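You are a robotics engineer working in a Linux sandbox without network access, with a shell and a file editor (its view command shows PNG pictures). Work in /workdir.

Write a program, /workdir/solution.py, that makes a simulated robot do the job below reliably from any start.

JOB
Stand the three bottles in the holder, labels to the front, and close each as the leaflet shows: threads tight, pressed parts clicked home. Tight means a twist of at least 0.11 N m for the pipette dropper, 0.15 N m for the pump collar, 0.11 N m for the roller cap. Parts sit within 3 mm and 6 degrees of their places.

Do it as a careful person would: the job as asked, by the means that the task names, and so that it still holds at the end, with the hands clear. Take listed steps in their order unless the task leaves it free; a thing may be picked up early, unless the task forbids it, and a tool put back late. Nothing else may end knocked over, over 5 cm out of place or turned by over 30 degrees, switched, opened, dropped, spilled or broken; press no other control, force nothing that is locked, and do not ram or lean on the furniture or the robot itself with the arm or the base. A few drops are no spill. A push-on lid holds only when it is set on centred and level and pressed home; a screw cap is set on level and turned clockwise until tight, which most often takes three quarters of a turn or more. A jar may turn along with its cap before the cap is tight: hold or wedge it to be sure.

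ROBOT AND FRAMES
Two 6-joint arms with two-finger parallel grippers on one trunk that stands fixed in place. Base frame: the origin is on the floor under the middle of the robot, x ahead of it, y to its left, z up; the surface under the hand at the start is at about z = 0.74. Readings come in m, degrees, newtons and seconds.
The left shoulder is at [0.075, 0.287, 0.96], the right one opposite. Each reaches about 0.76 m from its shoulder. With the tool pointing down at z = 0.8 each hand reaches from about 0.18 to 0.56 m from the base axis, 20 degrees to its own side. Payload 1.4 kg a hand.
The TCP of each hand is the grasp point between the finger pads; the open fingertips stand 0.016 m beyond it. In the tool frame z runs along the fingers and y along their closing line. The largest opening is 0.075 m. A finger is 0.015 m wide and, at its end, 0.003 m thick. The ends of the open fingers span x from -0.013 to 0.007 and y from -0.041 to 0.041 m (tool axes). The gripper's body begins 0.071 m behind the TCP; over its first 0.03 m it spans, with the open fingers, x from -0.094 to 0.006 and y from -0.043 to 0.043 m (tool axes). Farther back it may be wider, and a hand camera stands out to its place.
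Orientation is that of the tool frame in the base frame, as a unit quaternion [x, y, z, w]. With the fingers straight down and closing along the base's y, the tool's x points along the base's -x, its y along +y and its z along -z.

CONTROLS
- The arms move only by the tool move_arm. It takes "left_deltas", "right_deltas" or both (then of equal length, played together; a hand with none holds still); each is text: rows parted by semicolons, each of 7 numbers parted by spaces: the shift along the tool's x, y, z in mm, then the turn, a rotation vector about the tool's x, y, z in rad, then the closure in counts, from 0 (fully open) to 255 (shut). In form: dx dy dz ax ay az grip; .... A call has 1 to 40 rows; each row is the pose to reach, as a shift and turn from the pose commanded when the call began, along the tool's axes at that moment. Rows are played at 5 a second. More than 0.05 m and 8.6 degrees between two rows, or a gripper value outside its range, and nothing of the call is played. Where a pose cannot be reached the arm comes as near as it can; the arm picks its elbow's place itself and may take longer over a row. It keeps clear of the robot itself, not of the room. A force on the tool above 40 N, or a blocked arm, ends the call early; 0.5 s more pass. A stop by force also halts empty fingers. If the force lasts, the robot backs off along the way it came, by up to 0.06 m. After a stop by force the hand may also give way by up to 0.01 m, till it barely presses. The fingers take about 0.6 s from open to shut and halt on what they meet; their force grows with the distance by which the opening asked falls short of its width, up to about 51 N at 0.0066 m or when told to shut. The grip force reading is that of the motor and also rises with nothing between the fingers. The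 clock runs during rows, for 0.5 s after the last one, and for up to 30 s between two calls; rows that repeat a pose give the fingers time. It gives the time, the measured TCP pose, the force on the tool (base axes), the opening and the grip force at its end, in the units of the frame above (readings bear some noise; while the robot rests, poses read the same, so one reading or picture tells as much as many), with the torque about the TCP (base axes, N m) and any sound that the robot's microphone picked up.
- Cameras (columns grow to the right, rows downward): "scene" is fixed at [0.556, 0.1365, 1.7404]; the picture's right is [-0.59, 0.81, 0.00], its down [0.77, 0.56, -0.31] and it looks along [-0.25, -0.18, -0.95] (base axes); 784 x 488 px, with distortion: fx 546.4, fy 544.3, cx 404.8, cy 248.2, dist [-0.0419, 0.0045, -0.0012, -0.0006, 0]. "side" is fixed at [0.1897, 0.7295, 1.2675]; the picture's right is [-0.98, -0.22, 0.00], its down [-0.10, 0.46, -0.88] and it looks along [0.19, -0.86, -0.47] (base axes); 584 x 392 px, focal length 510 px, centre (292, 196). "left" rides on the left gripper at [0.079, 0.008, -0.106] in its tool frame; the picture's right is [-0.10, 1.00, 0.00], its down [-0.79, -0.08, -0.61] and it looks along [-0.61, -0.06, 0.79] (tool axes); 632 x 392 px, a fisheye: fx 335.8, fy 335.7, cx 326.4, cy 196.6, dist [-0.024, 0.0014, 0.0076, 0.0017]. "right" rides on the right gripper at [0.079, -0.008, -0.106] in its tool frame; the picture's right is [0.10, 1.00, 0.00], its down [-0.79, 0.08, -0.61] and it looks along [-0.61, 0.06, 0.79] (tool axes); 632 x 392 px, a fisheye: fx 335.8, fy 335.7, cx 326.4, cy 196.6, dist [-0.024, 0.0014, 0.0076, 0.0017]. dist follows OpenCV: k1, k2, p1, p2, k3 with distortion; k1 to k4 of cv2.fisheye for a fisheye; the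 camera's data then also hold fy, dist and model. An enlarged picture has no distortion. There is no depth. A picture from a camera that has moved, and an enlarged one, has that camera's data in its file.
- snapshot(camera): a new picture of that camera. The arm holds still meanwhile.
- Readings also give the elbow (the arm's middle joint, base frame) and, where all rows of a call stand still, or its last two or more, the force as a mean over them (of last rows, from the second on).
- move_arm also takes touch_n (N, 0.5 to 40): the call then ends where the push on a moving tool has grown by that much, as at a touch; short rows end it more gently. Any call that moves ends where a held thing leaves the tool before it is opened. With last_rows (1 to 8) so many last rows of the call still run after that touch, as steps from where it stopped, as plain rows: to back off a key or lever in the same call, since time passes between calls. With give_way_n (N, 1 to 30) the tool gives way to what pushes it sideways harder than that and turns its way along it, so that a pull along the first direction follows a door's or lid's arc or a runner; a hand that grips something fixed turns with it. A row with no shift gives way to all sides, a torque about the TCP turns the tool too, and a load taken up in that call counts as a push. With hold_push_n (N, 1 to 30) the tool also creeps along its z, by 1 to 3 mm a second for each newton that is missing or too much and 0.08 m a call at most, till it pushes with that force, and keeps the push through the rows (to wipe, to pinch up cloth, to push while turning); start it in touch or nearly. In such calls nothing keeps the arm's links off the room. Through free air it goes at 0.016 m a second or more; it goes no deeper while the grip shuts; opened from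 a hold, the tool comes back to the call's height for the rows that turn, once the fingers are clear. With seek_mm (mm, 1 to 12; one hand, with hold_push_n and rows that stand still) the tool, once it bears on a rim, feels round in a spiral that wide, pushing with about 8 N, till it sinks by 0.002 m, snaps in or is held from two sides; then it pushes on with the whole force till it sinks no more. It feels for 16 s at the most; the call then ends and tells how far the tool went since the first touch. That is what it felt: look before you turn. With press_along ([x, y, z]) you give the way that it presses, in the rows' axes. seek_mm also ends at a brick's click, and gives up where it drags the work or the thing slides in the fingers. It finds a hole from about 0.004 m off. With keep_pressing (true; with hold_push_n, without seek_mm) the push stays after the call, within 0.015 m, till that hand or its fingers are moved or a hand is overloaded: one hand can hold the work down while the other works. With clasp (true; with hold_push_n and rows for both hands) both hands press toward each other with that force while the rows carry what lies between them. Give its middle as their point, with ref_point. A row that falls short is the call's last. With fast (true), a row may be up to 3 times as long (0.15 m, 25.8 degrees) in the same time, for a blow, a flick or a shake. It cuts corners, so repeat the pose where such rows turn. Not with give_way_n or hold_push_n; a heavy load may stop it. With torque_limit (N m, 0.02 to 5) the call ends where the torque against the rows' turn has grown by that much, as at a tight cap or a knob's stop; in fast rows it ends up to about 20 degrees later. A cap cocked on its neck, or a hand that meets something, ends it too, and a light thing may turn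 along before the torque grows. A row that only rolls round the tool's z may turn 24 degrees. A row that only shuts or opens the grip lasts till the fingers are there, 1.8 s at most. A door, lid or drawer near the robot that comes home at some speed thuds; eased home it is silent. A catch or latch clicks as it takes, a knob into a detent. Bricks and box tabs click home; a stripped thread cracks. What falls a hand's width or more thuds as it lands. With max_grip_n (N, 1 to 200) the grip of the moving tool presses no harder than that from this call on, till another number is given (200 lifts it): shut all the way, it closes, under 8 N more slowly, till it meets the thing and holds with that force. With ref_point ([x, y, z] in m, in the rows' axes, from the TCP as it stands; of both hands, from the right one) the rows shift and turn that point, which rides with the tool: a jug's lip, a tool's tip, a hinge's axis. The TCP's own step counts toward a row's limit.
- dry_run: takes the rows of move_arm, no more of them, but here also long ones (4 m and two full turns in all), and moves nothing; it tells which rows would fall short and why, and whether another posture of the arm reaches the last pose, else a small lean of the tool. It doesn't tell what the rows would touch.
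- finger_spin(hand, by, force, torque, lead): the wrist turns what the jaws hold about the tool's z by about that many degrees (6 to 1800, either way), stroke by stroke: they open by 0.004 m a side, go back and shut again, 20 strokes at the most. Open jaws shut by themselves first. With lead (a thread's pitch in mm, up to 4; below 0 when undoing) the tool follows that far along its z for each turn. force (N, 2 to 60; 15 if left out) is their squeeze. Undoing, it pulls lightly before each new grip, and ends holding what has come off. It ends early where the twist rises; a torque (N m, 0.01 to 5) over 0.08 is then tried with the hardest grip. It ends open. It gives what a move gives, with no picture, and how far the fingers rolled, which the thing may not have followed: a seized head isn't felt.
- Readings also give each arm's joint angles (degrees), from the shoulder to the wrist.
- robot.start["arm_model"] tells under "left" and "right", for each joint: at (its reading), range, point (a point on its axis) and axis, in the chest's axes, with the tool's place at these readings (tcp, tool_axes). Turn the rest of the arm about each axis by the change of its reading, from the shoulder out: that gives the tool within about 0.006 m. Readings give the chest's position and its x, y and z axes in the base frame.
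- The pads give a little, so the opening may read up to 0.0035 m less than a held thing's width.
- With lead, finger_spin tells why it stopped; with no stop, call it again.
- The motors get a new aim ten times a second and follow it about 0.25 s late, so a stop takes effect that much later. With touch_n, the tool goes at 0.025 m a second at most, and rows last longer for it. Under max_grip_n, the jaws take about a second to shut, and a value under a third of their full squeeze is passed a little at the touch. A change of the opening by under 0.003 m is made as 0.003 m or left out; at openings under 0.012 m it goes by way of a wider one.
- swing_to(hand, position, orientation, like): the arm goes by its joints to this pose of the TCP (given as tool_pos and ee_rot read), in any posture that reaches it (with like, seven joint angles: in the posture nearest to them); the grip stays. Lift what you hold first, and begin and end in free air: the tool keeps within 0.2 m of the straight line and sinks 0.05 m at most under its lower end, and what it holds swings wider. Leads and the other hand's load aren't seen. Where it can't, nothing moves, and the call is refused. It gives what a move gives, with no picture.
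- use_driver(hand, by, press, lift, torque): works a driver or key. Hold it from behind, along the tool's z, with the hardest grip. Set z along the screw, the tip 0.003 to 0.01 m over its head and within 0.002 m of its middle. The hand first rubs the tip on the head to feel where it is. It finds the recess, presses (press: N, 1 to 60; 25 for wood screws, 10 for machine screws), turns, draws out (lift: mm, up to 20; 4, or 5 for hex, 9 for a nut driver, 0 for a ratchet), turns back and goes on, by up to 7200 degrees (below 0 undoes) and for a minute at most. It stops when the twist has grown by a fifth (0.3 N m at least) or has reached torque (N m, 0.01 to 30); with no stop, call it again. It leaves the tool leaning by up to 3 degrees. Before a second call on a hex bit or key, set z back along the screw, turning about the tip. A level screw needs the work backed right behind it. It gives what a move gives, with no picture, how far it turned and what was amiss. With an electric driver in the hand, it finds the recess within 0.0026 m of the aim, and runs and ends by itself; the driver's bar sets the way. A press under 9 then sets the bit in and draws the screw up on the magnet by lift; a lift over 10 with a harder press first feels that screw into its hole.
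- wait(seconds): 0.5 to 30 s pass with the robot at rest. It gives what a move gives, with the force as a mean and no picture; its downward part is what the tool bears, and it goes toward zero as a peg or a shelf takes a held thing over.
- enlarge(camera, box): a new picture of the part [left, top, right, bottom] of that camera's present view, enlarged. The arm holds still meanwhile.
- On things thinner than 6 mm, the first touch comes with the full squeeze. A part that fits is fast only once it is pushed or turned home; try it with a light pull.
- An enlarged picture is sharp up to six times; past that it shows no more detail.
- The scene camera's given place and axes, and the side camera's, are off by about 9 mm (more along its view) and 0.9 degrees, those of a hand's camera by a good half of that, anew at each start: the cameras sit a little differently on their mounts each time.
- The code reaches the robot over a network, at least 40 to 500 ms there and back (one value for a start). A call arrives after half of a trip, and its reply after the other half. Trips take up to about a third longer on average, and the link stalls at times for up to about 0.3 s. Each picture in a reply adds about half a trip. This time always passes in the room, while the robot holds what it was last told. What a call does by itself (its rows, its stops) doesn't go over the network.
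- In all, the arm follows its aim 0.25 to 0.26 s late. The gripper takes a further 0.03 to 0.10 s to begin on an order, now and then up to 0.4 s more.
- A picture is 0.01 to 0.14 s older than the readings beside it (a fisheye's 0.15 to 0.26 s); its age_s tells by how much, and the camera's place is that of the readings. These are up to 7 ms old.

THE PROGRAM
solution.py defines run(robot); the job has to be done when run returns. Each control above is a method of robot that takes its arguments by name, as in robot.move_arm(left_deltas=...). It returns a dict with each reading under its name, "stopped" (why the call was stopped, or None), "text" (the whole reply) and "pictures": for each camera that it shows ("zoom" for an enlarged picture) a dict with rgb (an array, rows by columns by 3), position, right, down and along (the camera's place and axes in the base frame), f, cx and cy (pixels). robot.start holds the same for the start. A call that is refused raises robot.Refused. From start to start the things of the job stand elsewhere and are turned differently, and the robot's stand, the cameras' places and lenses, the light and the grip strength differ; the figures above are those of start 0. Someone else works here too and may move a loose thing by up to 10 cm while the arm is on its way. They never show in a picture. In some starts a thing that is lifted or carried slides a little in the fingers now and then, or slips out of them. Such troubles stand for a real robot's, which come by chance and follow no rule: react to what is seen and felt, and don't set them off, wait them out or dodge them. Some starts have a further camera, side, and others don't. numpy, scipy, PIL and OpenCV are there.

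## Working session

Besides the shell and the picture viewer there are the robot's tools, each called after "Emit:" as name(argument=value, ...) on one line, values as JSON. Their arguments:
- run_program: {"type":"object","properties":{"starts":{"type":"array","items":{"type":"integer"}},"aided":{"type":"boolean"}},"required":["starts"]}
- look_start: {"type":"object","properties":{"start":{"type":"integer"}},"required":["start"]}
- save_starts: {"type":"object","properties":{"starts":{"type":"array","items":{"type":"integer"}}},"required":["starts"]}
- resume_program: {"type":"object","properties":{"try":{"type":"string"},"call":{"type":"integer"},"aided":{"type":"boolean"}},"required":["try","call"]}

Start 0 reads:
clock: 0.0
left_tool_pos: [0.2536, 0.0968, 1.0018]
left_ee_rot: [0.004, 1.0, -0.006, -0.003]
left_force: [0.3, -0.1, 0.1]
left_wrist_torque: [-0.02, -0.03, 0.01]
left_width: 0.075
left_finger_force: 0.0
left_joint angles: [40.2, 8.9, 0.0, 90.1, 80.9, 89.3, 39.8]
left_elbow: [0.106, 0.261, 1.221]
right_tool_pos: [0.3216, -0.0953, 0.9673]
right_ee_rot: [-0.004, 1.0, -0.004, 0.004]
right_force: [0.9, 0.1, -0.3]
right_wrist_torque: [0.01, -0.02, 0.0]
right_width: 0.075
right_finger_force: 0.2
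right_joint angles: [34.2, 21.1, 0.0, 82.3, 76.5, 90.6, 33.8]
right_elbow: [0.155, -0.235, 1.2059]
chest position: [0.0, -0.0, 0.9599]
chest axes: [[1.0, 0.0, 0.0], [0.0, 1.0, 0.0], [0.0, 0.0, 1.0]]
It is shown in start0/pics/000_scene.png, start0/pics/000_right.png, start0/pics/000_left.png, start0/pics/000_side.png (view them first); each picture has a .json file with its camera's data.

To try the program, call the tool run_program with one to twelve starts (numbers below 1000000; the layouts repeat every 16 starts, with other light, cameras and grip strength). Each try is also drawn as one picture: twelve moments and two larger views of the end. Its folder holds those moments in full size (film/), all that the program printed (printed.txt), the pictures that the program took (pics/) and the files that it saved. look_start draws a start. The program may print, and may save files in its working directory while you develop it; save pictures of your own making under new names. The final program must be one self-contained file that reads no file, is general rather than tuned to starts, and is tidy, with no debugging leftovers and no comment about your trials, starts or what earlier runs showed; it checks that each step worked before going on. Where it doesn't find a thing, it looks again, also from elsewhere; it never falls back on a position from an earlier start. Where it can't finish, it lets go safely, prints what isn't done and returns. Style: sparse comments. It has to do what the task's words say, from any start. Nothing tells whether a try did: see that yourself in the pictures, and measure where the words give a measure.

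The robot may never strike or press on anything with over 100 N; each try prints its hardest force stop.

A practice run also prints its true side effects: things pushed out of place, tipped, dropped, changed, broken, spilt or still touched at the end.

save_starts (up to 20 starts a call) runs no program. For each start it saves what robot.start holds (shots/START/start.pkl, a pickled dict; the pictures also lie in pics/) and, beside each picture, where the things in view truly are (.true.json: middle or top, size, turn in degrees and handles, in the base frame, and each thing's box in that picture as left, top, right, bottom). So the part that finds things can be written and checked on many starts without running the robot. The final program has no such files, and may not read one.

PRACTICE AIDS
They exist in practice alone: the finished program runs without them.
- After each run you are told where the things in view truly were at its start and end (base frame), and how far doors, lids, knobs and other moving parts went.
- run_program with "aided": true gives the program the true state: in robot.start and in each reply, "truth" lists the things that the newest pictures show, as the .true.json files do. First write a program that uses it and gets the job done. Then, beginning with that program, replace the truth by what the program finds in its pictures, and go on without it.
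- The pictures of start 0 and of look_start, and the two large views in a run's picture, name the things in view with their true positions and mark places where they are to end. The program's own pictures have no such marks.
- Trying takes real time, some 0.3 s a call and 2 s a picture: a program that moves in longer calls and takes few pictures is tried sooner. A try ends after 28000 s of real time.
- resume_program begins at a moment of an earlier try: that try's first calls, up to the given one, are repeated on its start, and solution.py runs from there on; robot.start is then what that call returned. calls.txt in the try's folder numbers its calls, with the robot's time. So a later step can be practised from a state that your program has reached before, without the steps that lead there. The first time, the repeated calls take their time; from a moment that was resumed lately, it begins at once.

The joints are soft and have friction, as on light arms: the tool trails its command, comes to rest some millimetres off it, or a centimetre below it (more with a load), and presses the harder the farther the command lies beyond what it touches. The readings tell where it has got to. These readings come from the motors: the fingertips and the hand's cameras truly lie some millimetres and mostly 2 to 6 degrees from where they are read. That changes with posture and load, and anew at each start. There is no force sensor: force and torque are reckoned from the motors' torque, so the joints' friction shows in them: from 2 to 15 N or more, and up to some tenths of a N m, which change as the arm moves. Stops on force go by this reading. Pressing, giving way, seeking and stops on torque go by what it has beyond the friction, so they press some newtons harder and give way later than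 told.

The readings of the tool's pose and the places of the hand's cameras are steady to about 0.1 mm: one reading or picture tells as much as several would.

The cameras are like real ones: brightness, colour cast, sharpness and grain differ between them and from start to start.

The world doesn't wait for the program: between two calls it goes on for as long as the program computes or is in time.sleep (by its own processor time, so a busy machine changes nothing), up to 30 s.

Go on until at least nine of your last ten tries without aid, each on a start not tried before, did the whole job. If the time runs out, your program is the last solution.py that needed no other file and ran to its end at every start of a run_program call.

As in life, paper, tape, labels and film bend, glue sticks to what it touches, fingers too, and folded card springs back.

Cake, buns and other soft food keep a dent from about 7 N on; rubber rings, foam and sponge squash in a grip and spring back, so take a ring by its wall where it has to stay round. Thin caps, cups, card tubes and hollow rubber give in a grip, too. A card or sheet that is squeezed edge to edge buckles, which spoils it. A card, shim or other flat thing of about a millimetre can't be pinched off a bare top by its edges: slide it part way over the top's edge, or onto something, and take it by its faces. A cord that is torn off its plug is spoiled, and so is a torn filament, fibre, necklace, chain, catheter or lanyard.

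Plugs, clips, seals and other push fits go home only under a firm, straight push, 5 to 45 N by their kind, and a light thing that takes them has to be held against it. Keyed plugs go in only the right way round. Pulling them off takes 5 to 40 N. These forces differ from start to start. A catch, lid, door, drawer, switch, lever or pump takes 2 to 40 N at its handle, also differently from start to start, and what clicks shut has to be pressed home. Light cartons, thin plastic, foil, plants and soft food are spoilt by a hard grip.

```bash
cd /workdir; ls -laR . | head -50; cat start0/pics/*.json; nproc; free -g; python3 -c "import cv2, scipy, numpy; print(cv2.__version__, scipy.__version__, numpy.__version__)"
```

```text
.:
total 16
drwxr-xr-x  4 agent agent 4096 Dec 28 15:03 .
drwxr-xr-x 22 root  root  4096 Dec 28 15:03 ..
drwxr-xr-x  2 agent agent 4096 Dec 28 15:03 pics
drwxr-xr-x  3 agent agent 4096 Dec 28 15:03 start0

./pics:
total 8
drwxr-xr-x 2 agent agent 4096 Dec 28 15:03 .
drwxr-xr-x 4 agent agent 4096 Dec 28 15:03 ..

./start0:
total 12
drwxr-xr-x 3 agent agent 4096 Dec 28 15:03 .
drwxr-xr-x 4 agent agent 4096 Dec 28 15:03 ..
drwxr-xr-x 2 agent agent 4096 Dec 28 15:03 pics

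./start0/pics:
total 1712
drwxr-xr-x 2 agent agent   4096 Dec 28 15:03 .
drwxr-xr-x 3 agent agent   4096 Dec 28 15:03 ..
-rw-r--r-- 1 agent agent    274 Jan  1  1970 000_left.json
-rw-r--r-- 1 agent agent 313138 Jan  1  1970 000_left.png
-rw-r--r-- 1 agent agent    273 Jan  1  1970 000_right.json
-rw-r--r-- 1 agent agent 415152 Jan  1  1970 000_right.png
-rw-r--r-- 1 agent agent    276 Jan  1  1970 000_scene.json
-rw-r--r-- 1 agent agent 618394 Jan  1  1970 000_scene.png
-rw-r--r-- 1 agent agent    198 Jan  1  1970 000_side.json
-rw-r--r-- 1 agent agent 376036 Jan  1  1970 000_side.png
{"position": [0.1738, 0.1066, 1.1092], "right": [0.1065, 0.9942, -0.0126], "down": [0.7893, -0.0767, 0.6092], "along": [0.6047, -0.0749, -0.7929], "f": 335.8, "cx": 326.4, "cy": 196.6, "fy": 335.7, "dist": [-0.024, 0.0014, 0.0076, 0.0017], "model": "fisheye", "age_s": 0.18}{"position": [0.2407, -0.1034, 1.0738], "right": [-0.103, 0.9946, -0.0098], "down": [0.7814, 0.0871, 0.618], "along": [0.6155, 0.0559, -0.7862], "f": 335.8, "cx": 326.4, "cy": 196.6, "fy": 335.7, "dist": [-0.024, 0.0014, 0.0076, 0.0017], "model": "fisheye", "age_s": 0.204}{"position": [0.556, 0.1365, 1.7404], "right": [-0.5858, 0.8104, 0.0], "down": [0.7717, 0.5578, -0.3055], "along": [-0.2476, -0.179, -0.9522], "f": 546.4, "cx": 404.8, "cy": 248.2, "fy": 544.3, "dist": [-0.0419, 0.0045, -0.0012, -0.0006, 0], "model": "radial", "age_s": 0.075}{"position": [0.1897, 0.7295, 1.2675], "right": [-0.9761, -0.2175, 0.0], "down": [-0.1018, 0.4568, -0.8837], "along": [0.1922, -0.8625, -0.468], "f": 509.7, "cx": 292.0, "cy": 196.0, "age_s": 0.085}2
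               total        used        free      shared  buff/cache   available
Mem:               3           0           3           0           0           3
Swap:              0           0           0
4.12.0 1.16.1 2.3.5
```

View /workdir/start0/pics/000_scene.png

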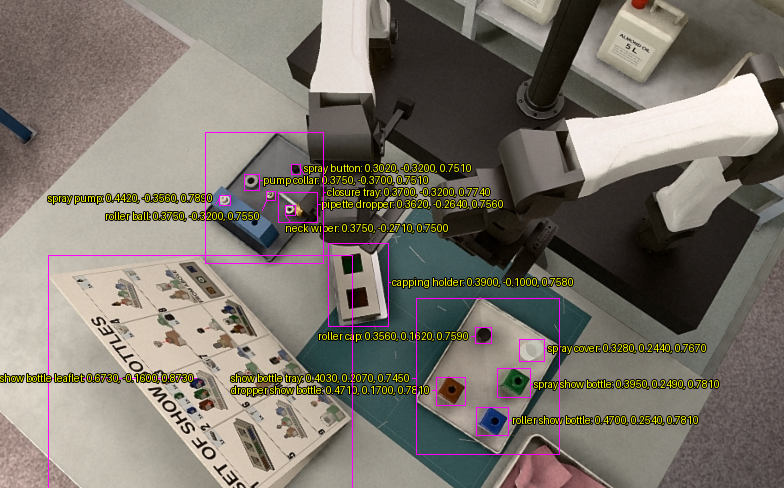

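View /workdir/start0/pics/000_right.png

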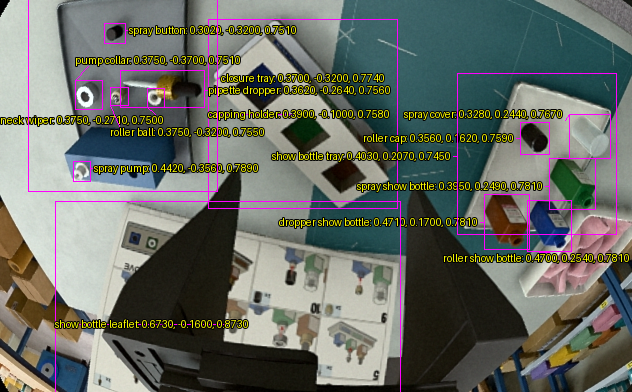

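View /workdir/start0/pics/000_left.png

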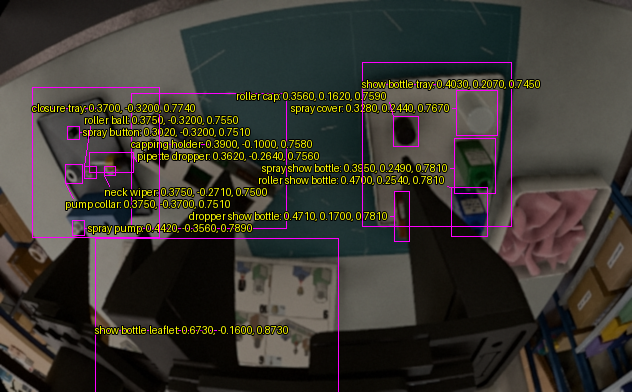

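View /workdir/start0/pics/000_side.png

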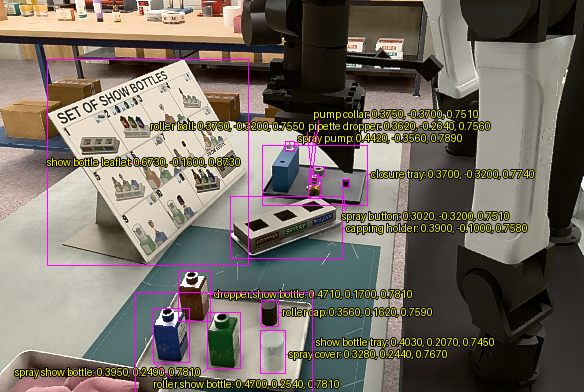

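Emit:
save_starts(starts=[0,1,2,3,4,5,6,7,8,9,10,11,12,13,14,15])

```text
shots/0: start.pkl, pics/000_scene.true.json, pics/000_right.true.json, pics/000_left.true.json, pics/000_side.true.json
shots/1: start.pkl, pics/000_scene.true.json, pics/000_right.true.json, pics/000_left.true.json, pics/000_side.true.json
shots/2: start.pkl, pics/000_scene.true.json, pics/000_right.true.json, pics/000_left.true.json, pics/000_side.true.json
shots/3: start.pkl, pics/000_scene.true.json, pics/000_right.true.json, pics/000_left.true.json, pics/000_side.true.json
shots/4: start.pkl, pics/000_scene.true.json, pics/000_right.true.json, pics/000_left.true.json, pics/000_side.true.json
shots/5: start.pkl, pics/000_scene.true.json, pics/000_right.true.json, pics/000_left.true.json, pics/000_side.true.json
shots/6: start.pkl, pics/000_scene.true.json, pics/000_right.true.json, pics/000_left.true.json, pics/000_side.true.json
shots/7: start.pkl, pics/000_scene.true.json, pics/000_right.true.json, pics/000_left.true.json, pics/000_side.true.json
shots/8: start.pkl, pics/000_scene.true.json, pics/000_right.true.json, pics/000_left.true.json, pics/000_side.true.json
shots/9: start.pkl, pics/000_scene.true.json, pics/000_right.true.json, pics/000_left.true.json, pics/000_side.true.json
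shots/10: start.pkl, pics/000_scene.true.json, pics/000_right.true.json, pics/000_left.true.json, pics/000_side.true.json
shots/11: start.pkl, pics/000_scene.true.json, pics/000_right.true.json, pics/000_left.true.json, pics/000_side.true.json
shots/12: start.pkl, pics/000_scene.true.json, pics/000_right.true.json, pics/000_left.true.json, pics/000_side.true.json
shots/13: start.pkl, pics/000_scene.true.json, pics/000_right.true.json, pics/000_left.true.json, pics/000_side.true.json
shots/14: start.pkl, pics/000_scene.true.json, pics/000_right.true.json, pics/000_left.true.json, pics/000_side.true.json
shots/15: start.pkl, pics/000_scene.true.json, pics/000_right.true.json, pics/000_left.true.json, pics/000_side.true.json
```

```bash
cd /workdir; ls -R shots | head -40; cat shots/0/pics/*scene*.true.json
```

```text
shots:
0
1
10
11
12
13
14
15
2
3
4
5
6
7
8
9

shots/0:
pics
start.pkl

shots/0/pics:
000_left.json
000_left.png
000_left.true.json
000_right.json
000_right.png
000_right.true.json
000_scene.json
000_scene.png
000_scene.true.json
000_side.json
000_side.png
000_side.true.json

shots/1:
pics
start.pkl

{"time_s": 0.0, "things": [{"name": "capping holder", "centre": [0.39, -0.1, 0.758], "size": [0.21, 0.09, 0.036], "yaw": -134.0, "tilt": 0, "foot_top_z": [0.74, 0.776], "box": [328, 243, 388, 326]}, {"name": "dropper show bottle", "centre": [0.471, 0.17, 0.781], "size": [0.034, 0.034, 0.074], "yaw": -86.0, "tilt": 0, "foot_top_z": [0.744, 0.818], "box": [436, 377, 465, 405]}, {"name": "spray show bottle", "centre": [0.395, 0.249, 0.781], "size": [0.034, 0.034, 0.074], "yaw": -86.0, "tilt": 0, "foot_top_z": [0.744, 0.818], "box": [497, 368, 530, 397]}, {"name": "roller show bottle", "centre": [0.47, 0.254, 0.781], "size": [0.034, 0.034, 0.074], "yaw": -86.0, "tilt":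 0, "foot_top_z": [0.744, 0.818], "box": [476, 407, 508, 435]}, {"name": "spray pump", "centre": [0.442, -0.356, 0.789], "size": [0.02, 0.02, 0.079], "yaw": -90.0, "tilt": 0, "foot_top_z": [0.75, 0.829], "box": [219, 195, 230, 205]}, {"name": "neck wiper", "centre": [0.375, -0.271, 0.75], "size": [0.017, 0.017, 0.013], "yaw": -91.0, "tilt": 0, "foot_top_z": [0.744, 0.757], "box": [285, 205, 295, 215]}, {"name": "pipette dropper", "centre": [0.362, -0.264, 0.756], "size": [0.025, 0.025, 0.099], "yaw": -162.0, "tilt": 85, "foot_top_z": [0.736, 0.775], "box": [278, 192, 317, 222]}, {"name": "pump collar", "centre": [0.375, -0.37, 0.751], "size": [0.026, 0.026, 0.014], "yaw": -90.0, "tilt": 0, "foot_top_z": [0.744, 0.758], "box": [244, 174, 259, 190]}, {"name": "spray button", "centre": [0.302, -0.32, 0.751], "size": [0.014, 0.014, 0.014], "yaw": -90.0, "tilt": 0, "foot_top_z": [0.744, 0.758], "box": [291, 164, 300, 174]}, {"name": "spray cover", "centre": [0.328, 0.244, 0.767], "size": [0.033, 0.033, 0.047], "yaw": -86.0, "tilt": 0, "foot_top_z": [0.744, 0.791], "box": [519, 339, 544, 361]}, {"name": "roller ball", "centre": [0.375, -0.32, 0.755], "size": [0.015, 0.015, 0.022], "yaw": -90.0, "tilt": 0, "foot_top_z": [0.744, 0.766], "box": [266, 191, 275, 200]}, {"name": "roller cap", "centre": [0.356, 0.162, 0.759], "size": [0.024, 0.024, 0.031], "yaw": -86.0, "tilt": 0, "foot_top_z": [0.744, 0.775], "box": [475, 327, 491, 343]}, {"name": "closure tray", "centre": [0.37, -0.32, 0.774], "size": [0.17, 0.22, 0.068], "yaw": -90.0, "tilt": 0, "foot_top_z": [0.74, 0.808], "box": [205, 132, 323, 263]}, {"name": "show bottle tray", "centre": [0.403, 0.207, 0.745], "size": [0.17, 0.22, 0.011], "yaw": -86.0, "tilt": 0, "foot_top_z": [0.74, 0.751], "box": [416, 298, 559, 454]}, {"name":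 "show bottle leaflet", "centre": [0.673, -0.16, 0.873], "size": [0.42, 0.193, 0.265], "yaw": -98.0, "tilt": 0, "foot_top_z": [0.74, 1.005], "box": [48, 255, 352, 506]}]}
```

```bash
cd /workdir; cat > /tmp/a.py <<'E'
import json,glob,pickle,numpy as np
for s in range(16):
    th={}
    for f in sorted(glob.glob(f'shots/{s}/pics/*.true.json')):
        for t in json.load(open(f))['things']: th[t['name']]=t
    d=pickle.load(open(f'shots/{s}/start.pkl','rb'))
    print('=====',s,list(d['pictures']),d['left_tool_pos'],d['right_tool_pos'],d['chest position'], d['pictures']['scene']['position'],d['pictures']['scene']['rgb'].shape,d['pictures']['left']['rgb'].shape,d['pictures']['left']['f'],d['pictures']['left'].get('model'))
    if s<4:
      for n,t in th.items(): print('  ',n,t['centre'],t['size'],t['yaw'],t['tilt'],t['foot_top_z'])
d=pickle.load(open(f'shots/0/start.pkl','rb'))
for k,v in d.items():
    if k!='pictures': print(k,':',v)
E
python3 /tmp/a.py
```

```text
===== 0 ['scene', 'right', 'left', 'side'] [0.2536, 0.0968, 1.0018] [0.3216, -0.0953, 0.9673] [0.0, -0.0, 0.9599] [0.556  0.1365 1.7404] (488, 784, 3) (392, 632, 3) 335.8 fisheye
   capping holder [0.39, -0.1, 0.758] [0.21, 0.09, 0.036] -134.0 0 [0.74, 0.776]
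   dropper show bottle [0.471, 0.17, 0.781] [0.034, 0.034, 0.074] -86.0 0 [0.744, 0.818]
   spray show bottle [0.395, 0.249, 0.781] [0.034, 0.034, 0.074] -86.0 0 [0.744, 0.818]
   roller show bottle [0.47, 0.254, 0.781] [0.034, 0.034, 0.074] -86.0 0 [0.744, 0.818]
   spray pump [0.442, -0.356, 0.789] [0.02, 0.02, 0.079] -90.0 0 [0.75, 0.829]
   neck wiper [0.375, -0.271, 0.75] [0.017, 0.017, 0.013] -91.0 0 [0.744, 0.757]
   pipette dropper [0.362, -0.264, 0.756] [0.025, 0.025, 0.099] -162.0 85 [0.736, 0.775]
   pump collar [0.375, -0.37, 0.751] [0.026, 0.026, 0.014] -90.0 0 [0.744, 0.758]
   spray button [0.302, -0.32, 0.751] [0.014, 0.014, 0.014] -90.0 0 [0.744, 0.758]
   spray cover [0.328, 0.244, 0.767] [0.033, 0.033, 0.047] -86.0 0 [0.744, 0.791]
   roller ball [0.375, -0.32, 0.755] [0.015, 0.015, 0.022] -90.0 0 [0.744, 0.766]
   roller cap [0.356, 0.162, 0.759] [0.024, 0.024, 0.031] -86.0 0 [0.744, 0.775]
   closure tray [0.37, -0.32, 0.774] [0.17, 0.22, 0.068] -90.0 0 [0.74, 0.808]
   show bottle tray [0.403, 0.207, 0.745] [0.17, 0.22, 0.011] -86.0 0 [0.74, 0.751]
   show bottle leaflet [0.673, -0.16, 0.873] [0.42, 0.193, 0.265] -98.0 0 [0.74, 1.005]
===== 1 ['scene', 'right', 'left', 'side'] [0.318, 0.0928, 0.9685] [0.2981, -0.1477, 1.0212] [0.0, -0.0001, 0.9601] [ 0.5442 -0.2004  1.8094] (488, 784, 3) (392, 632, 3) 335.8 fisheye
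   capping holder [0.476, -0.091, 0.758] [0.21, 0.09, 0.036] 113.0 0 [0.74, 0.776]
   dropper show bottle [0.489, 0.099, 0.781] [0.034, 0.034, 0.074] -116.0 0 [0.744, 0.818]
   spray show bottle [0.463, 0.206, 0.781] [0.034, 0.034, 0.074] -116.0 0 [0.744, 0.818]
   roller show bottle [0.53, 0.173, 0.781] [0.034, 0.034, 0.074] -116.0 0 [0.744, 0.818]
   spray pump [0.492, -0.356, 0.789] [0.02, 0.02, 0.079] -90.0 0 [0.75, 0.829]
   neck wiper [0.425, -0.27, 0.75] [0.017, 0.017, 0.013] -90.0 0 [0.744, 0.757]
   pipette dropper [0.39, -0.47, 0.752] [0.025, 0.025, 0.099] 108.0 90 [0.735, 0.77]
   pump collar [0.425, -0.37, 0.751] [0.026, 0.026, 0.014] -90.0 0 [0.744, 0.758]
   spray button [0.352, -0.32, 0.751] [0.014, 0.014, 0.014] -90.0 0 [0.744, 0.758]
   spray cover [0.403, 0.235, 0.767] [0.033, 0.033, 0.047] -116.0 0 [0.744, 0.791]
   roller ball [0.425, -0.32, 0.755] [0.015, 0.015, 0.022] -90.0 0 [0.744, 0.766]
   roller cap [0.386, 0.15, 0.759] [0.024, 0.024, 0.031] -116.0 0 [0.744, 0.775]
   show bottle tray [0.449, 0.166, 0.745] [0.17, 0.22, 0.011] -116.0 0 [0.74, 0.751]
   closure tray [0.42, -0.32, 0.774] [0.17, 0.22, 0.068] -90.0 0 [0.74, 0.808]
===== 2 ['scene', 'right', 'left', 'side'] [0.2954, 0.4051, 0.9658] [0.3275, -0.2182, 0.9671] [0.0001, -0.0001, 0.9599] [ 0.7062 -0.1171  1.814 ] (488, 784, 3) (392, 632, 3) 335.8 fisheye
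   capping holder [0.391, -0.19, 0.758] [0.21, 0.09, 0.036] -172.0 0 [0.74, 0.776]
   dropper show bottle [0.533, 0.057, 0.781] [0.034, 0.034, 0.074] -86.0 0 [0.744, 0.818]
   spray show bottle [0.457, 0.136, 0.781] [0.034, 0.034, 0.074] -86.0 0 [0.744, 0.818]
   roller show bottle [0.532, 0.141, 0.781] [0.034, 0.034, 0.074] -86.0 0 [0.744, 0.818]
   spray pump [0.483, -0.41, 0.789] [0.02, 0.02, 0.079] -92.0 0 [0.75, 0.829]
   neck wiper [0.419, -0.322, 0.75] [0.017, 0.017, 0.013] -92.0 0 [0.744, 0.757]
   pipette dropper [0.32, -0.43, 0.757] [0.025, 0.025, 0.099] 35.0 90 [0.744, 0.769]
   pump collar [0.416, -0.422, 0.751] [0.026, 0.026, 0.014] -92.0 0 [0.744, 0.758]
   spray button [0.344, -0.37, 0.751] [0.014, 0.014, 0.014] -92.0 0 [0.744, 0.758]
   spray cover [0.391, 0.131, 0.767] [0.033, 0.033, 0.047] -86.0 0 [0.744, 0.791]
   roller ball [0.417, -0.372, 0.755] [0.015, 0.015, 0.022] -92.0 0 [0.744, 0.766]
   roller cap [0.418, 0.049, 0.759] [0.024, 0.024, 0.031] -86.0 0 [0.744, 0.775]
   closure tray [0.412, -0.372, 0.774] [0.17, 0.22, 0.068] -92.0 0 [0.74, 0.808]Traceback (most recent call last):
  File "/tmp/a.py", line 9, in <module>
    for n,t in th.items(): print('  ',n,t['centre'],t['size'],t['yaw'],t['tilt'],t['foot_top_z'])
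                                                    ~^^^^^^^^
KeyError: 'size'
```

```bash
cd /workdir; mkdir -p v; cat > /tmp/m.py <<'E'
import cv2,numpy as np
for k in range(4):
    ims=[cv2.resize(cv2.imread(f'shots/{s}/pics/000_scene.png'),(784,488)) for s in range(4*k,4*k+4)]
    cv2.imwrite(f'v/sc{k}.jpg',np.vstack([np.hstack(ims[:2]),np.hstack(ims[2:])]))
E
python3 /tmp/m.py
```

```text
(no output)
```

View /workdir/v/sc0.jpg

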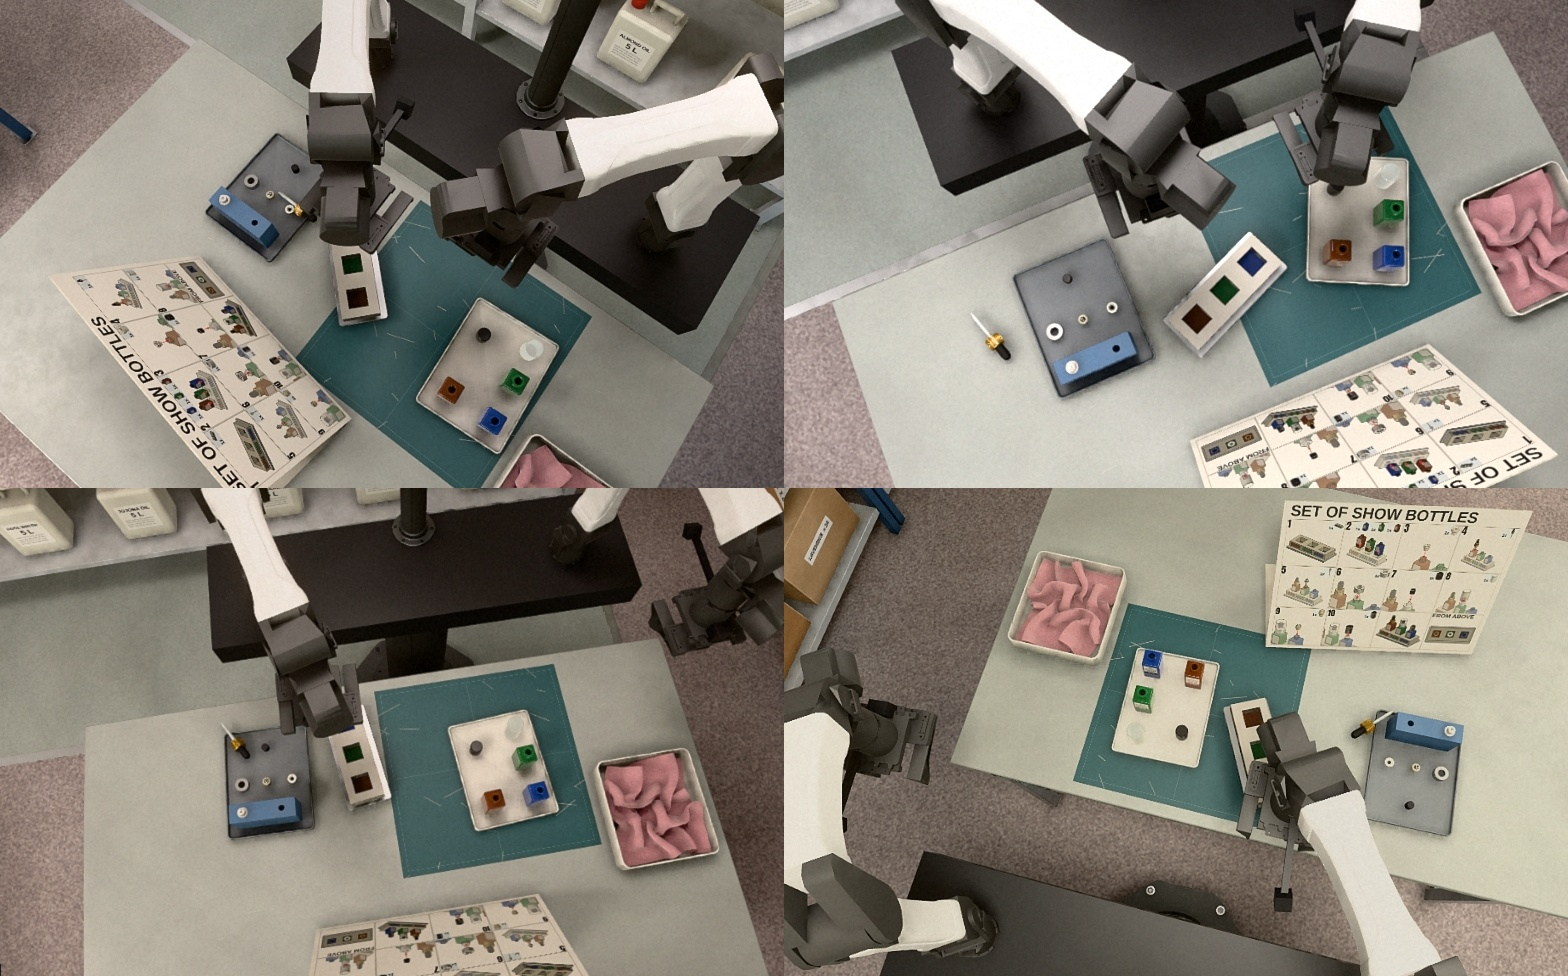

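```bash
cd /workdir; cat > /tmp/a.py <<'E'
import json,glob,pickle,numpy as np
for s in range(16):
    th={}
    for f in sorted(glob.glob(f'shots/{s}/pics/*.true.json')):
        for t in json.load(open(f))['things']: th[t['name']]=t
    d=pickle.load(open(f'shots/{s}/start.pkl','rb'))
    print('=====',s,list(d['pictures']),d['left_tool_pos'],d['right_tool_pos'], d['pictures']['scene']['position'],d['pictures']['scene']['f'],d['pictures']['left']['f'])
    print('   '+' | '.join(f"{n.split()[-2][:4]}{n.split()[-1][:4]} {t['centre']} {t.get('yaw')} {t.get('tilt')}" for n,t in th.items() if n in('capping holder','pipette dropper','closure tray','show bottle tray','show bottle leaflet')))
    for n,t in th.items():
        if 'size' not in t: print('   ',t)
d=pickle.load(open(f'shots/0/start.pkl','rb'))
for k,v in d.items():
    if k!='pictures': print(k,':',v)
E
python3 /tmp/a.py
```

```text
===== 0 ['scene', 'right', 'left', 'side'] [0.2536, 0.0968, 1.0018] [0.3216, -0.0953, 0.9673] [0.556  0.1365 1.7404] 546.4 335.8
   capphold [0.39, -0.1, 0.758] -134.0 0 | pipedrop [0.362, -0.264, 0.756] -162.0 85 | clostray [0.37, -0.32, 0.774] -90.0 0 | botttray [0.403, 0.207, 0.745] -86.0 0 | bottleaf [0.673, -0.16, 0.873] -98.0 0
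===== 1 ['scene', 'right', 'left', 'side'] [0.318, 0.0928, 0.9685] [0.2981, -0.1477, 1.0212] [ 0.5442 -0.2004  1.8094] 642.6 335.8
   capphold [0.476, -0.091, 0.758] 113.0 0 | pipedrop [0.39, -0.47, 0.752] 108.0 90 | botttray [0.449, 0.166, 0.745] -116.0 0 | clostray [0.42, -0.32, 0.774] -90.0 0
===== 2 ['scene', 'right', 'left', 'side'] [0.2954, 0.4051, 0.9658] [0.3275, -0.2182, 0.9671] [ 0.7062 -0.1171  1.814 ] 550.7 335.8
   capphold [0.391, -0.19, 0.758] -172.0 0 | pipedrop [0.32, -0.43, 0.757] 35.0 90 | clostray [0.412, -0.372, 0.774] -92.0 0 | botttray [0.465, 0.094, 0.745] -86.0 0
    {'name': 'face cloth', 'centre': [0.596, 0.366, 0.758], 'corners': [[0.694, 0.454, 0.756], [0.505, 0.455, 0.747], [0.496, 0.303, 0.747], [0.694, 0.276, 0.751]], 'top_z': 0.788, 'own_corners': [[0.694, 0.454, 0.756], [0.505, 0.455, 0.747], [0.496, 0.303, 0.747], [0.694, 0.276, 0.751]], 'lies_open': 0.39, 'box': [283, 127, 350, 146]}
===== 3 ['scene', 'right', 'left', 'side'] [0.2682, 0.4556, 0.9666] [0.3119, -0.1151, 0.9686] [ 0.2091 -0.0163  1.8344] 584.2 335.8
   capphold [0.493, -0.075, 0.758] -154.0 0 | pipedrop [0.605, -0.28, 0.754] 151.0 93 | botttray [0.543, 0.119, 0.745] -88.0 0 | clostray [0.532, -0.373, 0.774] -88.0 0
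===== 4 ['scene', 'right', 'left', 'side'] [0.2889, 0.4239, 0.9883] [0.3399, -0.1976, 0.9676] [ 0.2085 -0.8177  1.3881] 540.4 335.8
   capphold [0.544, -0.163, 0.758] -22.0 0 | pipedrop [0.487, -0.451, 0.757] 82.0 90 | clostray [0.527, -0.372, 0.774] -85.0 0 | botttray [0.559, 0.093, 0.745] -126.0 0
===== 5 ['scene', 'right', 'left', 'side'] [0.2836, 0.425, 0.9649] [0.2965, -0.1534, 0.9941] [ 0.2256 -0.3356  1.7883] 420.4 335.8
   capphold [0.441, -0.154, 0.758] 21.0 0 | pipedrop [0.337, -0.38, 0.756] 74.0 84 | clostray [0.419, -0.35, 0.774] -88.0 0 | botttray [0.454, 0.13, 0.745] -76.0 0
    {'name': 'face cloth', 'centre': [0.596, 0.366, 0.758], 'corners': [[0.694, 0.454, 0.756], [0.505, 0.455, 0.747], [0.496, 0.303, 0.747], [0.694, 0.276, 0.751]], 'top_z': 0.788, 'own_corners': [[0.694, 0.454, 0.756], [0.505, 0.455, 0.747], [0.496, 0.303, 0.747], [0.694, 0.276, 0.751]], 'lies_open': 0.39, 'box': [243, 125, 320, 148]}
===== 6 ['scene', 'right', 'left', 'side'] [0.2737, 0.4441, 0.9637] [0.3494, -0.1824, 0.9664] [ 0.7533 -0.0518  1.7603] 595.4 335.8
   capphold [0.426, -0.129, 0.758] -63.0 0 | pipedrop [0.379, -0.333, 0.756] -56.0 90 | clostray [0.42, -0.37, 0.774] -90.0 0 | botttray [0.448, 0.146, 0.745] -79.0 0
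    {'name': 'face cloth', 'centre': [0.596, 0.366, 0.758], 'corners': [[0.694, 0.454, 0.756], [0.505, 0.455, 0.747], [0.496, 0.303, 0.747], [0.694, 0.276, 0.751]], 'top_z': 0.788, 'own_corners': [[0.694, 0.454, 0.756], [0.505, 0.455, 0.747], [0.496, 0.303, 0.747], [0.694, 0.276, 0.751]], 'lies_open': 0.39, 'box': [217, 147, 278, 170]}
===== 7 ['scene', 'right', 'left', 'side'] [0.2833, 0.4291, 0.9652] [0.3351, -0.2087, 0.9677] [0.2623 0.5851 1.6325] 642.6 335.8
   capphold [0.461, -0.114, 0.758] -36.0 0 | pipedrop [0.345, -0.366, 0.756] 34.0 90 | clostray [0.414, -0.343, 0.774] -91.0 0 | botttray [0.47, 0.088, 0.745] -92.0 0
    {'name': 'face cloth', 'centre': [0.596, 0.366, 0.758], 'corners': [[0.694, 0.454, 0.756], [0.505, 0.455, 0.747], [0.496, 0.303, 0.747], [0.694, 0.276, 0.751]], 'top_z': 0.788, 'own_corners': [[0.694, 0.454, 0.756], [0.505, 0.455, 0.747], [0.496, 0.303, 0.747], [0.694, 0.276, 0.751]], 'lies_open': 0.39, 'box': [245, 115, 320, 132]}
===== 8 ['scene', 'right', 'left', 'side'] [0.2295, 0.4968, 1.0252] [0.2631, -0.0815, 1.0135] [0.5348 0.1223 1.8657] 573.2 335.8
   capphold [0.392, 0.003, 0.758] -97.0 0 | pipedrop [0.483, -0.184, 0.764] 162.0 90 | clostray [0.41, -0.258, 0.774] -91.0 0 | botttray [0.432, 0.245, 0.745] -105.0 0
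===== 9 ['scene', 'right', 'left', 'side'] [0.2953, 0.4063, 0.9939] [0.3101, -0.2435, 0.9671] [0.5353 0.6783 1.477 ] 642.6 335.8
   capphold [0.469, -0.193, 0.758] 124.0 0 | pipedrop [0.358, -0.434, 0.756] -3.0 90 | clostray [0.416, -0.413, 0.774] -93.0 0 | bottleaf [0.689, -0.291, 0.873] -90.0 0
    {'name': 'face cloth', 'centre': [0.596, 0.316, 0.758], 'corners': [[0.694, 0.404, 0.756], [0.505, 0.405, 0.747], [0.496, 0.253, 0.747], [0.694, 0.226, 0.751]], 'top_z': 0.788, 'own_corners': [[0.694, 0.404, 0.756], [0.505, 0.405, 0.747], [0.496, 0.253, 0.747], [0.694, 0.226, 0.751]], 'lies_open': 0.39, 'box': [189, 159, 269, 178]}
===== 10 ['scene', 'right', 'left', 'side'] [0.2847, 0.4331, 1.019] [0.2843, -0.1734, 1.0193] [ 0.9614 -0.7254  1.3945] 641.4 335.8
   capphold [0.478, -0.116, 0.758] -64.0 0 | pipedrop [0.414, -0.499, 0.753] -96.0 90 | clostray [0.472, -0.372, 0.774] -88.0 0
    {'name': 'face cloth', 'centre': [0.646, 0.366, 0.758], 'corners': [[0.744, 0.454, 0.756], [0.555, 0.455, 0.747], [0.546, 0.303, 0.747], [0.744, 0.276, 0.751]], 'top_z': 0.788, 'own_corners': [[0.744, 0.454, 0.756], [0.555, 0.455, 0.747], [0.546, 0.303, 0.747], [0.744, 0.276, 0.751]], 'lies_open': 0.39, 'box': [248, 120, 314, 140]}
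===== 11 ['scene', 'right', 'left', 'side'] [0.2698, 0.4454, 0.9637] [0.2527, -0.4765, 0.965] [ 0.3195 -0.0516  1.8803] 496.7 335.8
   capphold [0.586, -0.122, 0.758] -85.0 0 | pipedrop [0.461, -0.321, 0.757] 155.0 90 | clostray [0.526, -0.357, 0.774] -81.0 0 | botttray [0.518, 0.145, 0.745] -88.0 0
===== 12 ['scene', 'right', 'left', 'side'] [0.2321, 0.4983, 0.964] [0.2859, -0.421, 0.9857] [0.2169 0.2572 1.8365] 489.8 335.8
   capphold [0.499, 0.06, 0.758] -11.0 0 | pipedrop [0.524, -0.269, 0.761] 15.0 95 | clostray [0.517, -0.207, 0.774] -100.0 0 | botttray [0.537, 0.275, 0.745] -88.0 0
===== 13 ['scene', 'right', 'left', 'side'] [0.3133, 0.1249, 0.9682] [0.2511, -0.1071, 1.0183] [ 0.8055 -0.2398  2.0372] 642.6 335.8
   capphold [0.417, -0.061, 0.758] -34.0 0 | pipedrop [0.345, -0.335, 0.756] -32.0 85 | botttray [0.441, 0.196, 0.745] -90.0 0 | clostray [0.419, -0.272, 0.774] -86.0 0 | bottleaf [0.728, 0.009, 0.873] -85.0 0
===== 14 ['scene', 'right', 'left', 'side'] [0.2655, 0.46, 1.021] [0.2619, -0.4624, 1.013] [ 0.0658 -0.0165  2.1748] 642.6 335.8
   capphold [0.522, -0.071, 0.758] 150.0 0 | pipedrop [0.484, -0.446, 0.753] 116.0 90 | clostray [0.47, -0.27, 0.774] -90.0 0
===== 15 ['scene', 'right', 'left', 'side'] [0.2226, 0.4987, 1.0195] [0.3201, -0.0928, 0.9685] [ 0.3148 -0.1382  1.8061] 550.3 335.8
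   capphold [0.513, 0.033, 0.758] -66.0 0 | pipedrop [0.481, -0.142, 0.761] 31.0 103 | clostray [0.466, -0.221, 0.774] -90.0 0
stopped : None
text : clock: 0.0
left_tool_pos: [0.2536, 0.0968, 1.0018]
left_ee_rot: [0.004, 1.0, -0.006, -0.003]
left_force: [0.3, -0.1, 0.1]
left_wrist_torque: [-0.02, -0.03, 0.01]
left_width: 0.075
left_finger_force: 0.0
left_joint angles: [40.2, 8.9, 0.0, 90.1, 80.9, 89.3, 39.8]
left_elbow: [0.106, 0.261, 1.221]
right_tool_pos: [0.3216, -0.0953, 0.9673]
right_ee_rot: [-0.004, 1.0, -0.004, 0.004]
right_force: [0.9, 0.1, -0.3]
right_wrist_torque: [0.01, -0.02, 0.0]
right_width: 0.075
right_finger_force: 0.2
right_joint angles: [34.2, 21.1, 0.0, 82.3, 76.5, 90.6, 33.8]
right_elbow: [0.155, -0.235, 1.2059]
chest position: [0.0, -0.0, 0.9599]
chest axes: [[1.0, 0.0, 0.0], [0.0, 1.0, 0.0], [0.0, 0.0, 1.0]]
clock : 0.0
left_tool_pos : [0.2536, 0.0968, 1.0018]
left_ee_rot : [0.004, 1.0, -0.006, -0.003]
left_force : [0.3, -0.1, 0.1]
left_wrist_torque : [-0.02, -0.03, 0.01]
left_width : 0.075
left_finger_force : 0.0
left_joint angles : [40.2, 8.9, 0.0, 90.1, 80.9, 89.3, 39.8]
left_elbow : [0.106, 0.261, 1.221]
right_tool_pos : [0.3216, -0.0953, 0.9673]
right_ee_rot : [-0.004, 1.0, -0.004, 0.004]
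right_force : [0.9, 0.1, -0.3]
right_wrist_torque : [0.01, -0.02, 0.0]
right_width : 0.075
right_finger_force : 0.2
right_joint angles : [34.2, 21.1, 0.0, 82.3, 76.5, 90.6, 33.8]
right_elbow : [0.155, -0.235, 1.2059]
chest position : [0.0, -0.0, 0.9599]
chest axes : [[1.0, 0.0, 0.0], [0.0, 1.0, 0.0], [0.0, 0.0, 1.0]]
arm_model : {'left': {'at': [40.24, 8.87, 0.0, 90.07, 80.86, 89.31, 39.78], 'range': [[-148.0, 173.0], [-88.0, 118.0], [0.0, 0.0], [2.0, 175.0], [-88.0, 88.0], [2.0, 178.0], [-118.0, 118.0]], 'point': [[0.06, 0.3, -0.0409], [0.0753, 0.2871, 0.0], [0.0753, 0.2871, 0.0], [0.1063, 0.2608, 0.2608], [0.2982, 0.0984, 0.282], [0.3286, 0.0727, 0.2082], [0.2982, 0.0978, 0.1727]], 'axis': [[0.0, 0.0, -1.0], [0.646, 0.7633, 0.0], [0.0, 0.0, 0.0], [0.646, 0.7633, 0.0], [0.646, 0.7633, 0.0], [0.7633, -0.646, 0.0034], [0.0052, 0.0114, 0.9999]], 'slides': [False, False, False, False, False, False, False], 'tcp': [0.2535, 0.0967, 0.042], 'tool_axes': [[-1.0, 0.0081, 0.0051], [0.0081, 0.9999, -0.0114], [-0.0052, -0.0114, -0.9999]]}, 'right': {'at': [34.18, 21.08, 0.0, 82.27, 76.51, 90.64, 33.8], 'range': [[-148.0, 173.0], [-88.0, 118.0], [0.0, 0.0], [2.0, 175.0], [-88.0, 88.0], [2.0, 178.0], [-118.0, 118.0]], 'point': [[0.06, -0.3, -0.0409], [0.0765, -0.2887, 0.0], [0.0765, -0.2887, 0.0], [0.1551, -0.2354, 0.2463], [0.3637, -0.0937, 0.2482], [0.3966, -0.0714, 0.1743], [0.3642, -0.0939, 0.1389]], 'axis': [[0.0, 0.0, 1.0], [-0.5618, 0.8273, 0.0], [0.0, 0.0, 0.0], [-0.5618, 0.8273, 0.0], [-0.5618, 0.8273, 0.0], [-0.8273, -0.5618, -0.0025], [0.0083, -0.0078, -0.9999]], 'slides': [False, False, False, False, False, False, False], 'tcp': [0.3213, -0.0952, 0.0075], 'tool_axes': [[-0.9999, -0.0067, -0.0083], [-0.0067, 0.9999, -0.0079], [0.0083, -0.0078, -0.9999]]}}
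```

View /workdir/v/sc1.jpg

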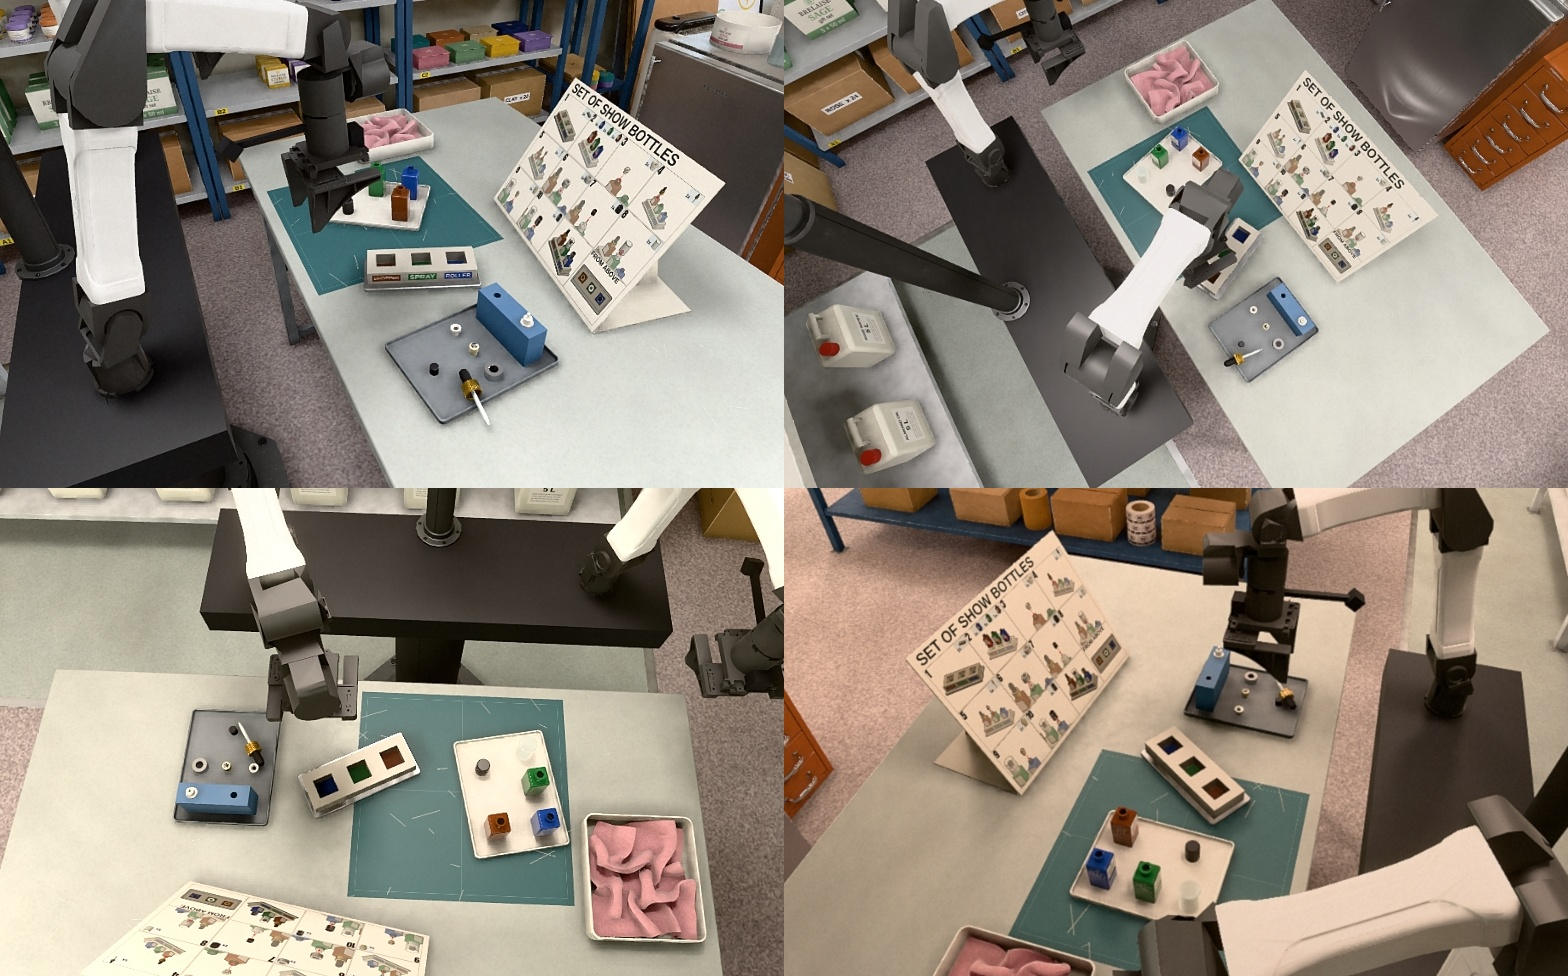

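```bash
cd /workdir; cat > solution.py <<'E'
import cv2
def run(robot):
    def z(name,cam,box):
        r=robot.enlarge(camera=cam,box=box)
        p=r['pictures']['zoom']
        print(name,{k:v for k,v in p.items() if k!='rgb'},p['rgb'].shape, r.get('clock'))
        cv2.imwrite(name+'.png',p['rgb'][:,:,::-1])
    z('all','scene',[475,5,750,175])
    z('a','scene',[485,25,620,110])
    z('b','scene',[605,25,740,110])
    z('c','scene',[475,75,610,165])
    z('d','scene',[585,75,720,170])
    z('tray','scene',[560,205,700,355])
    z('bott','scene',[320,150,450,285])
    print(robot.start.get('truth'))
E
```

```text
(no output)
```

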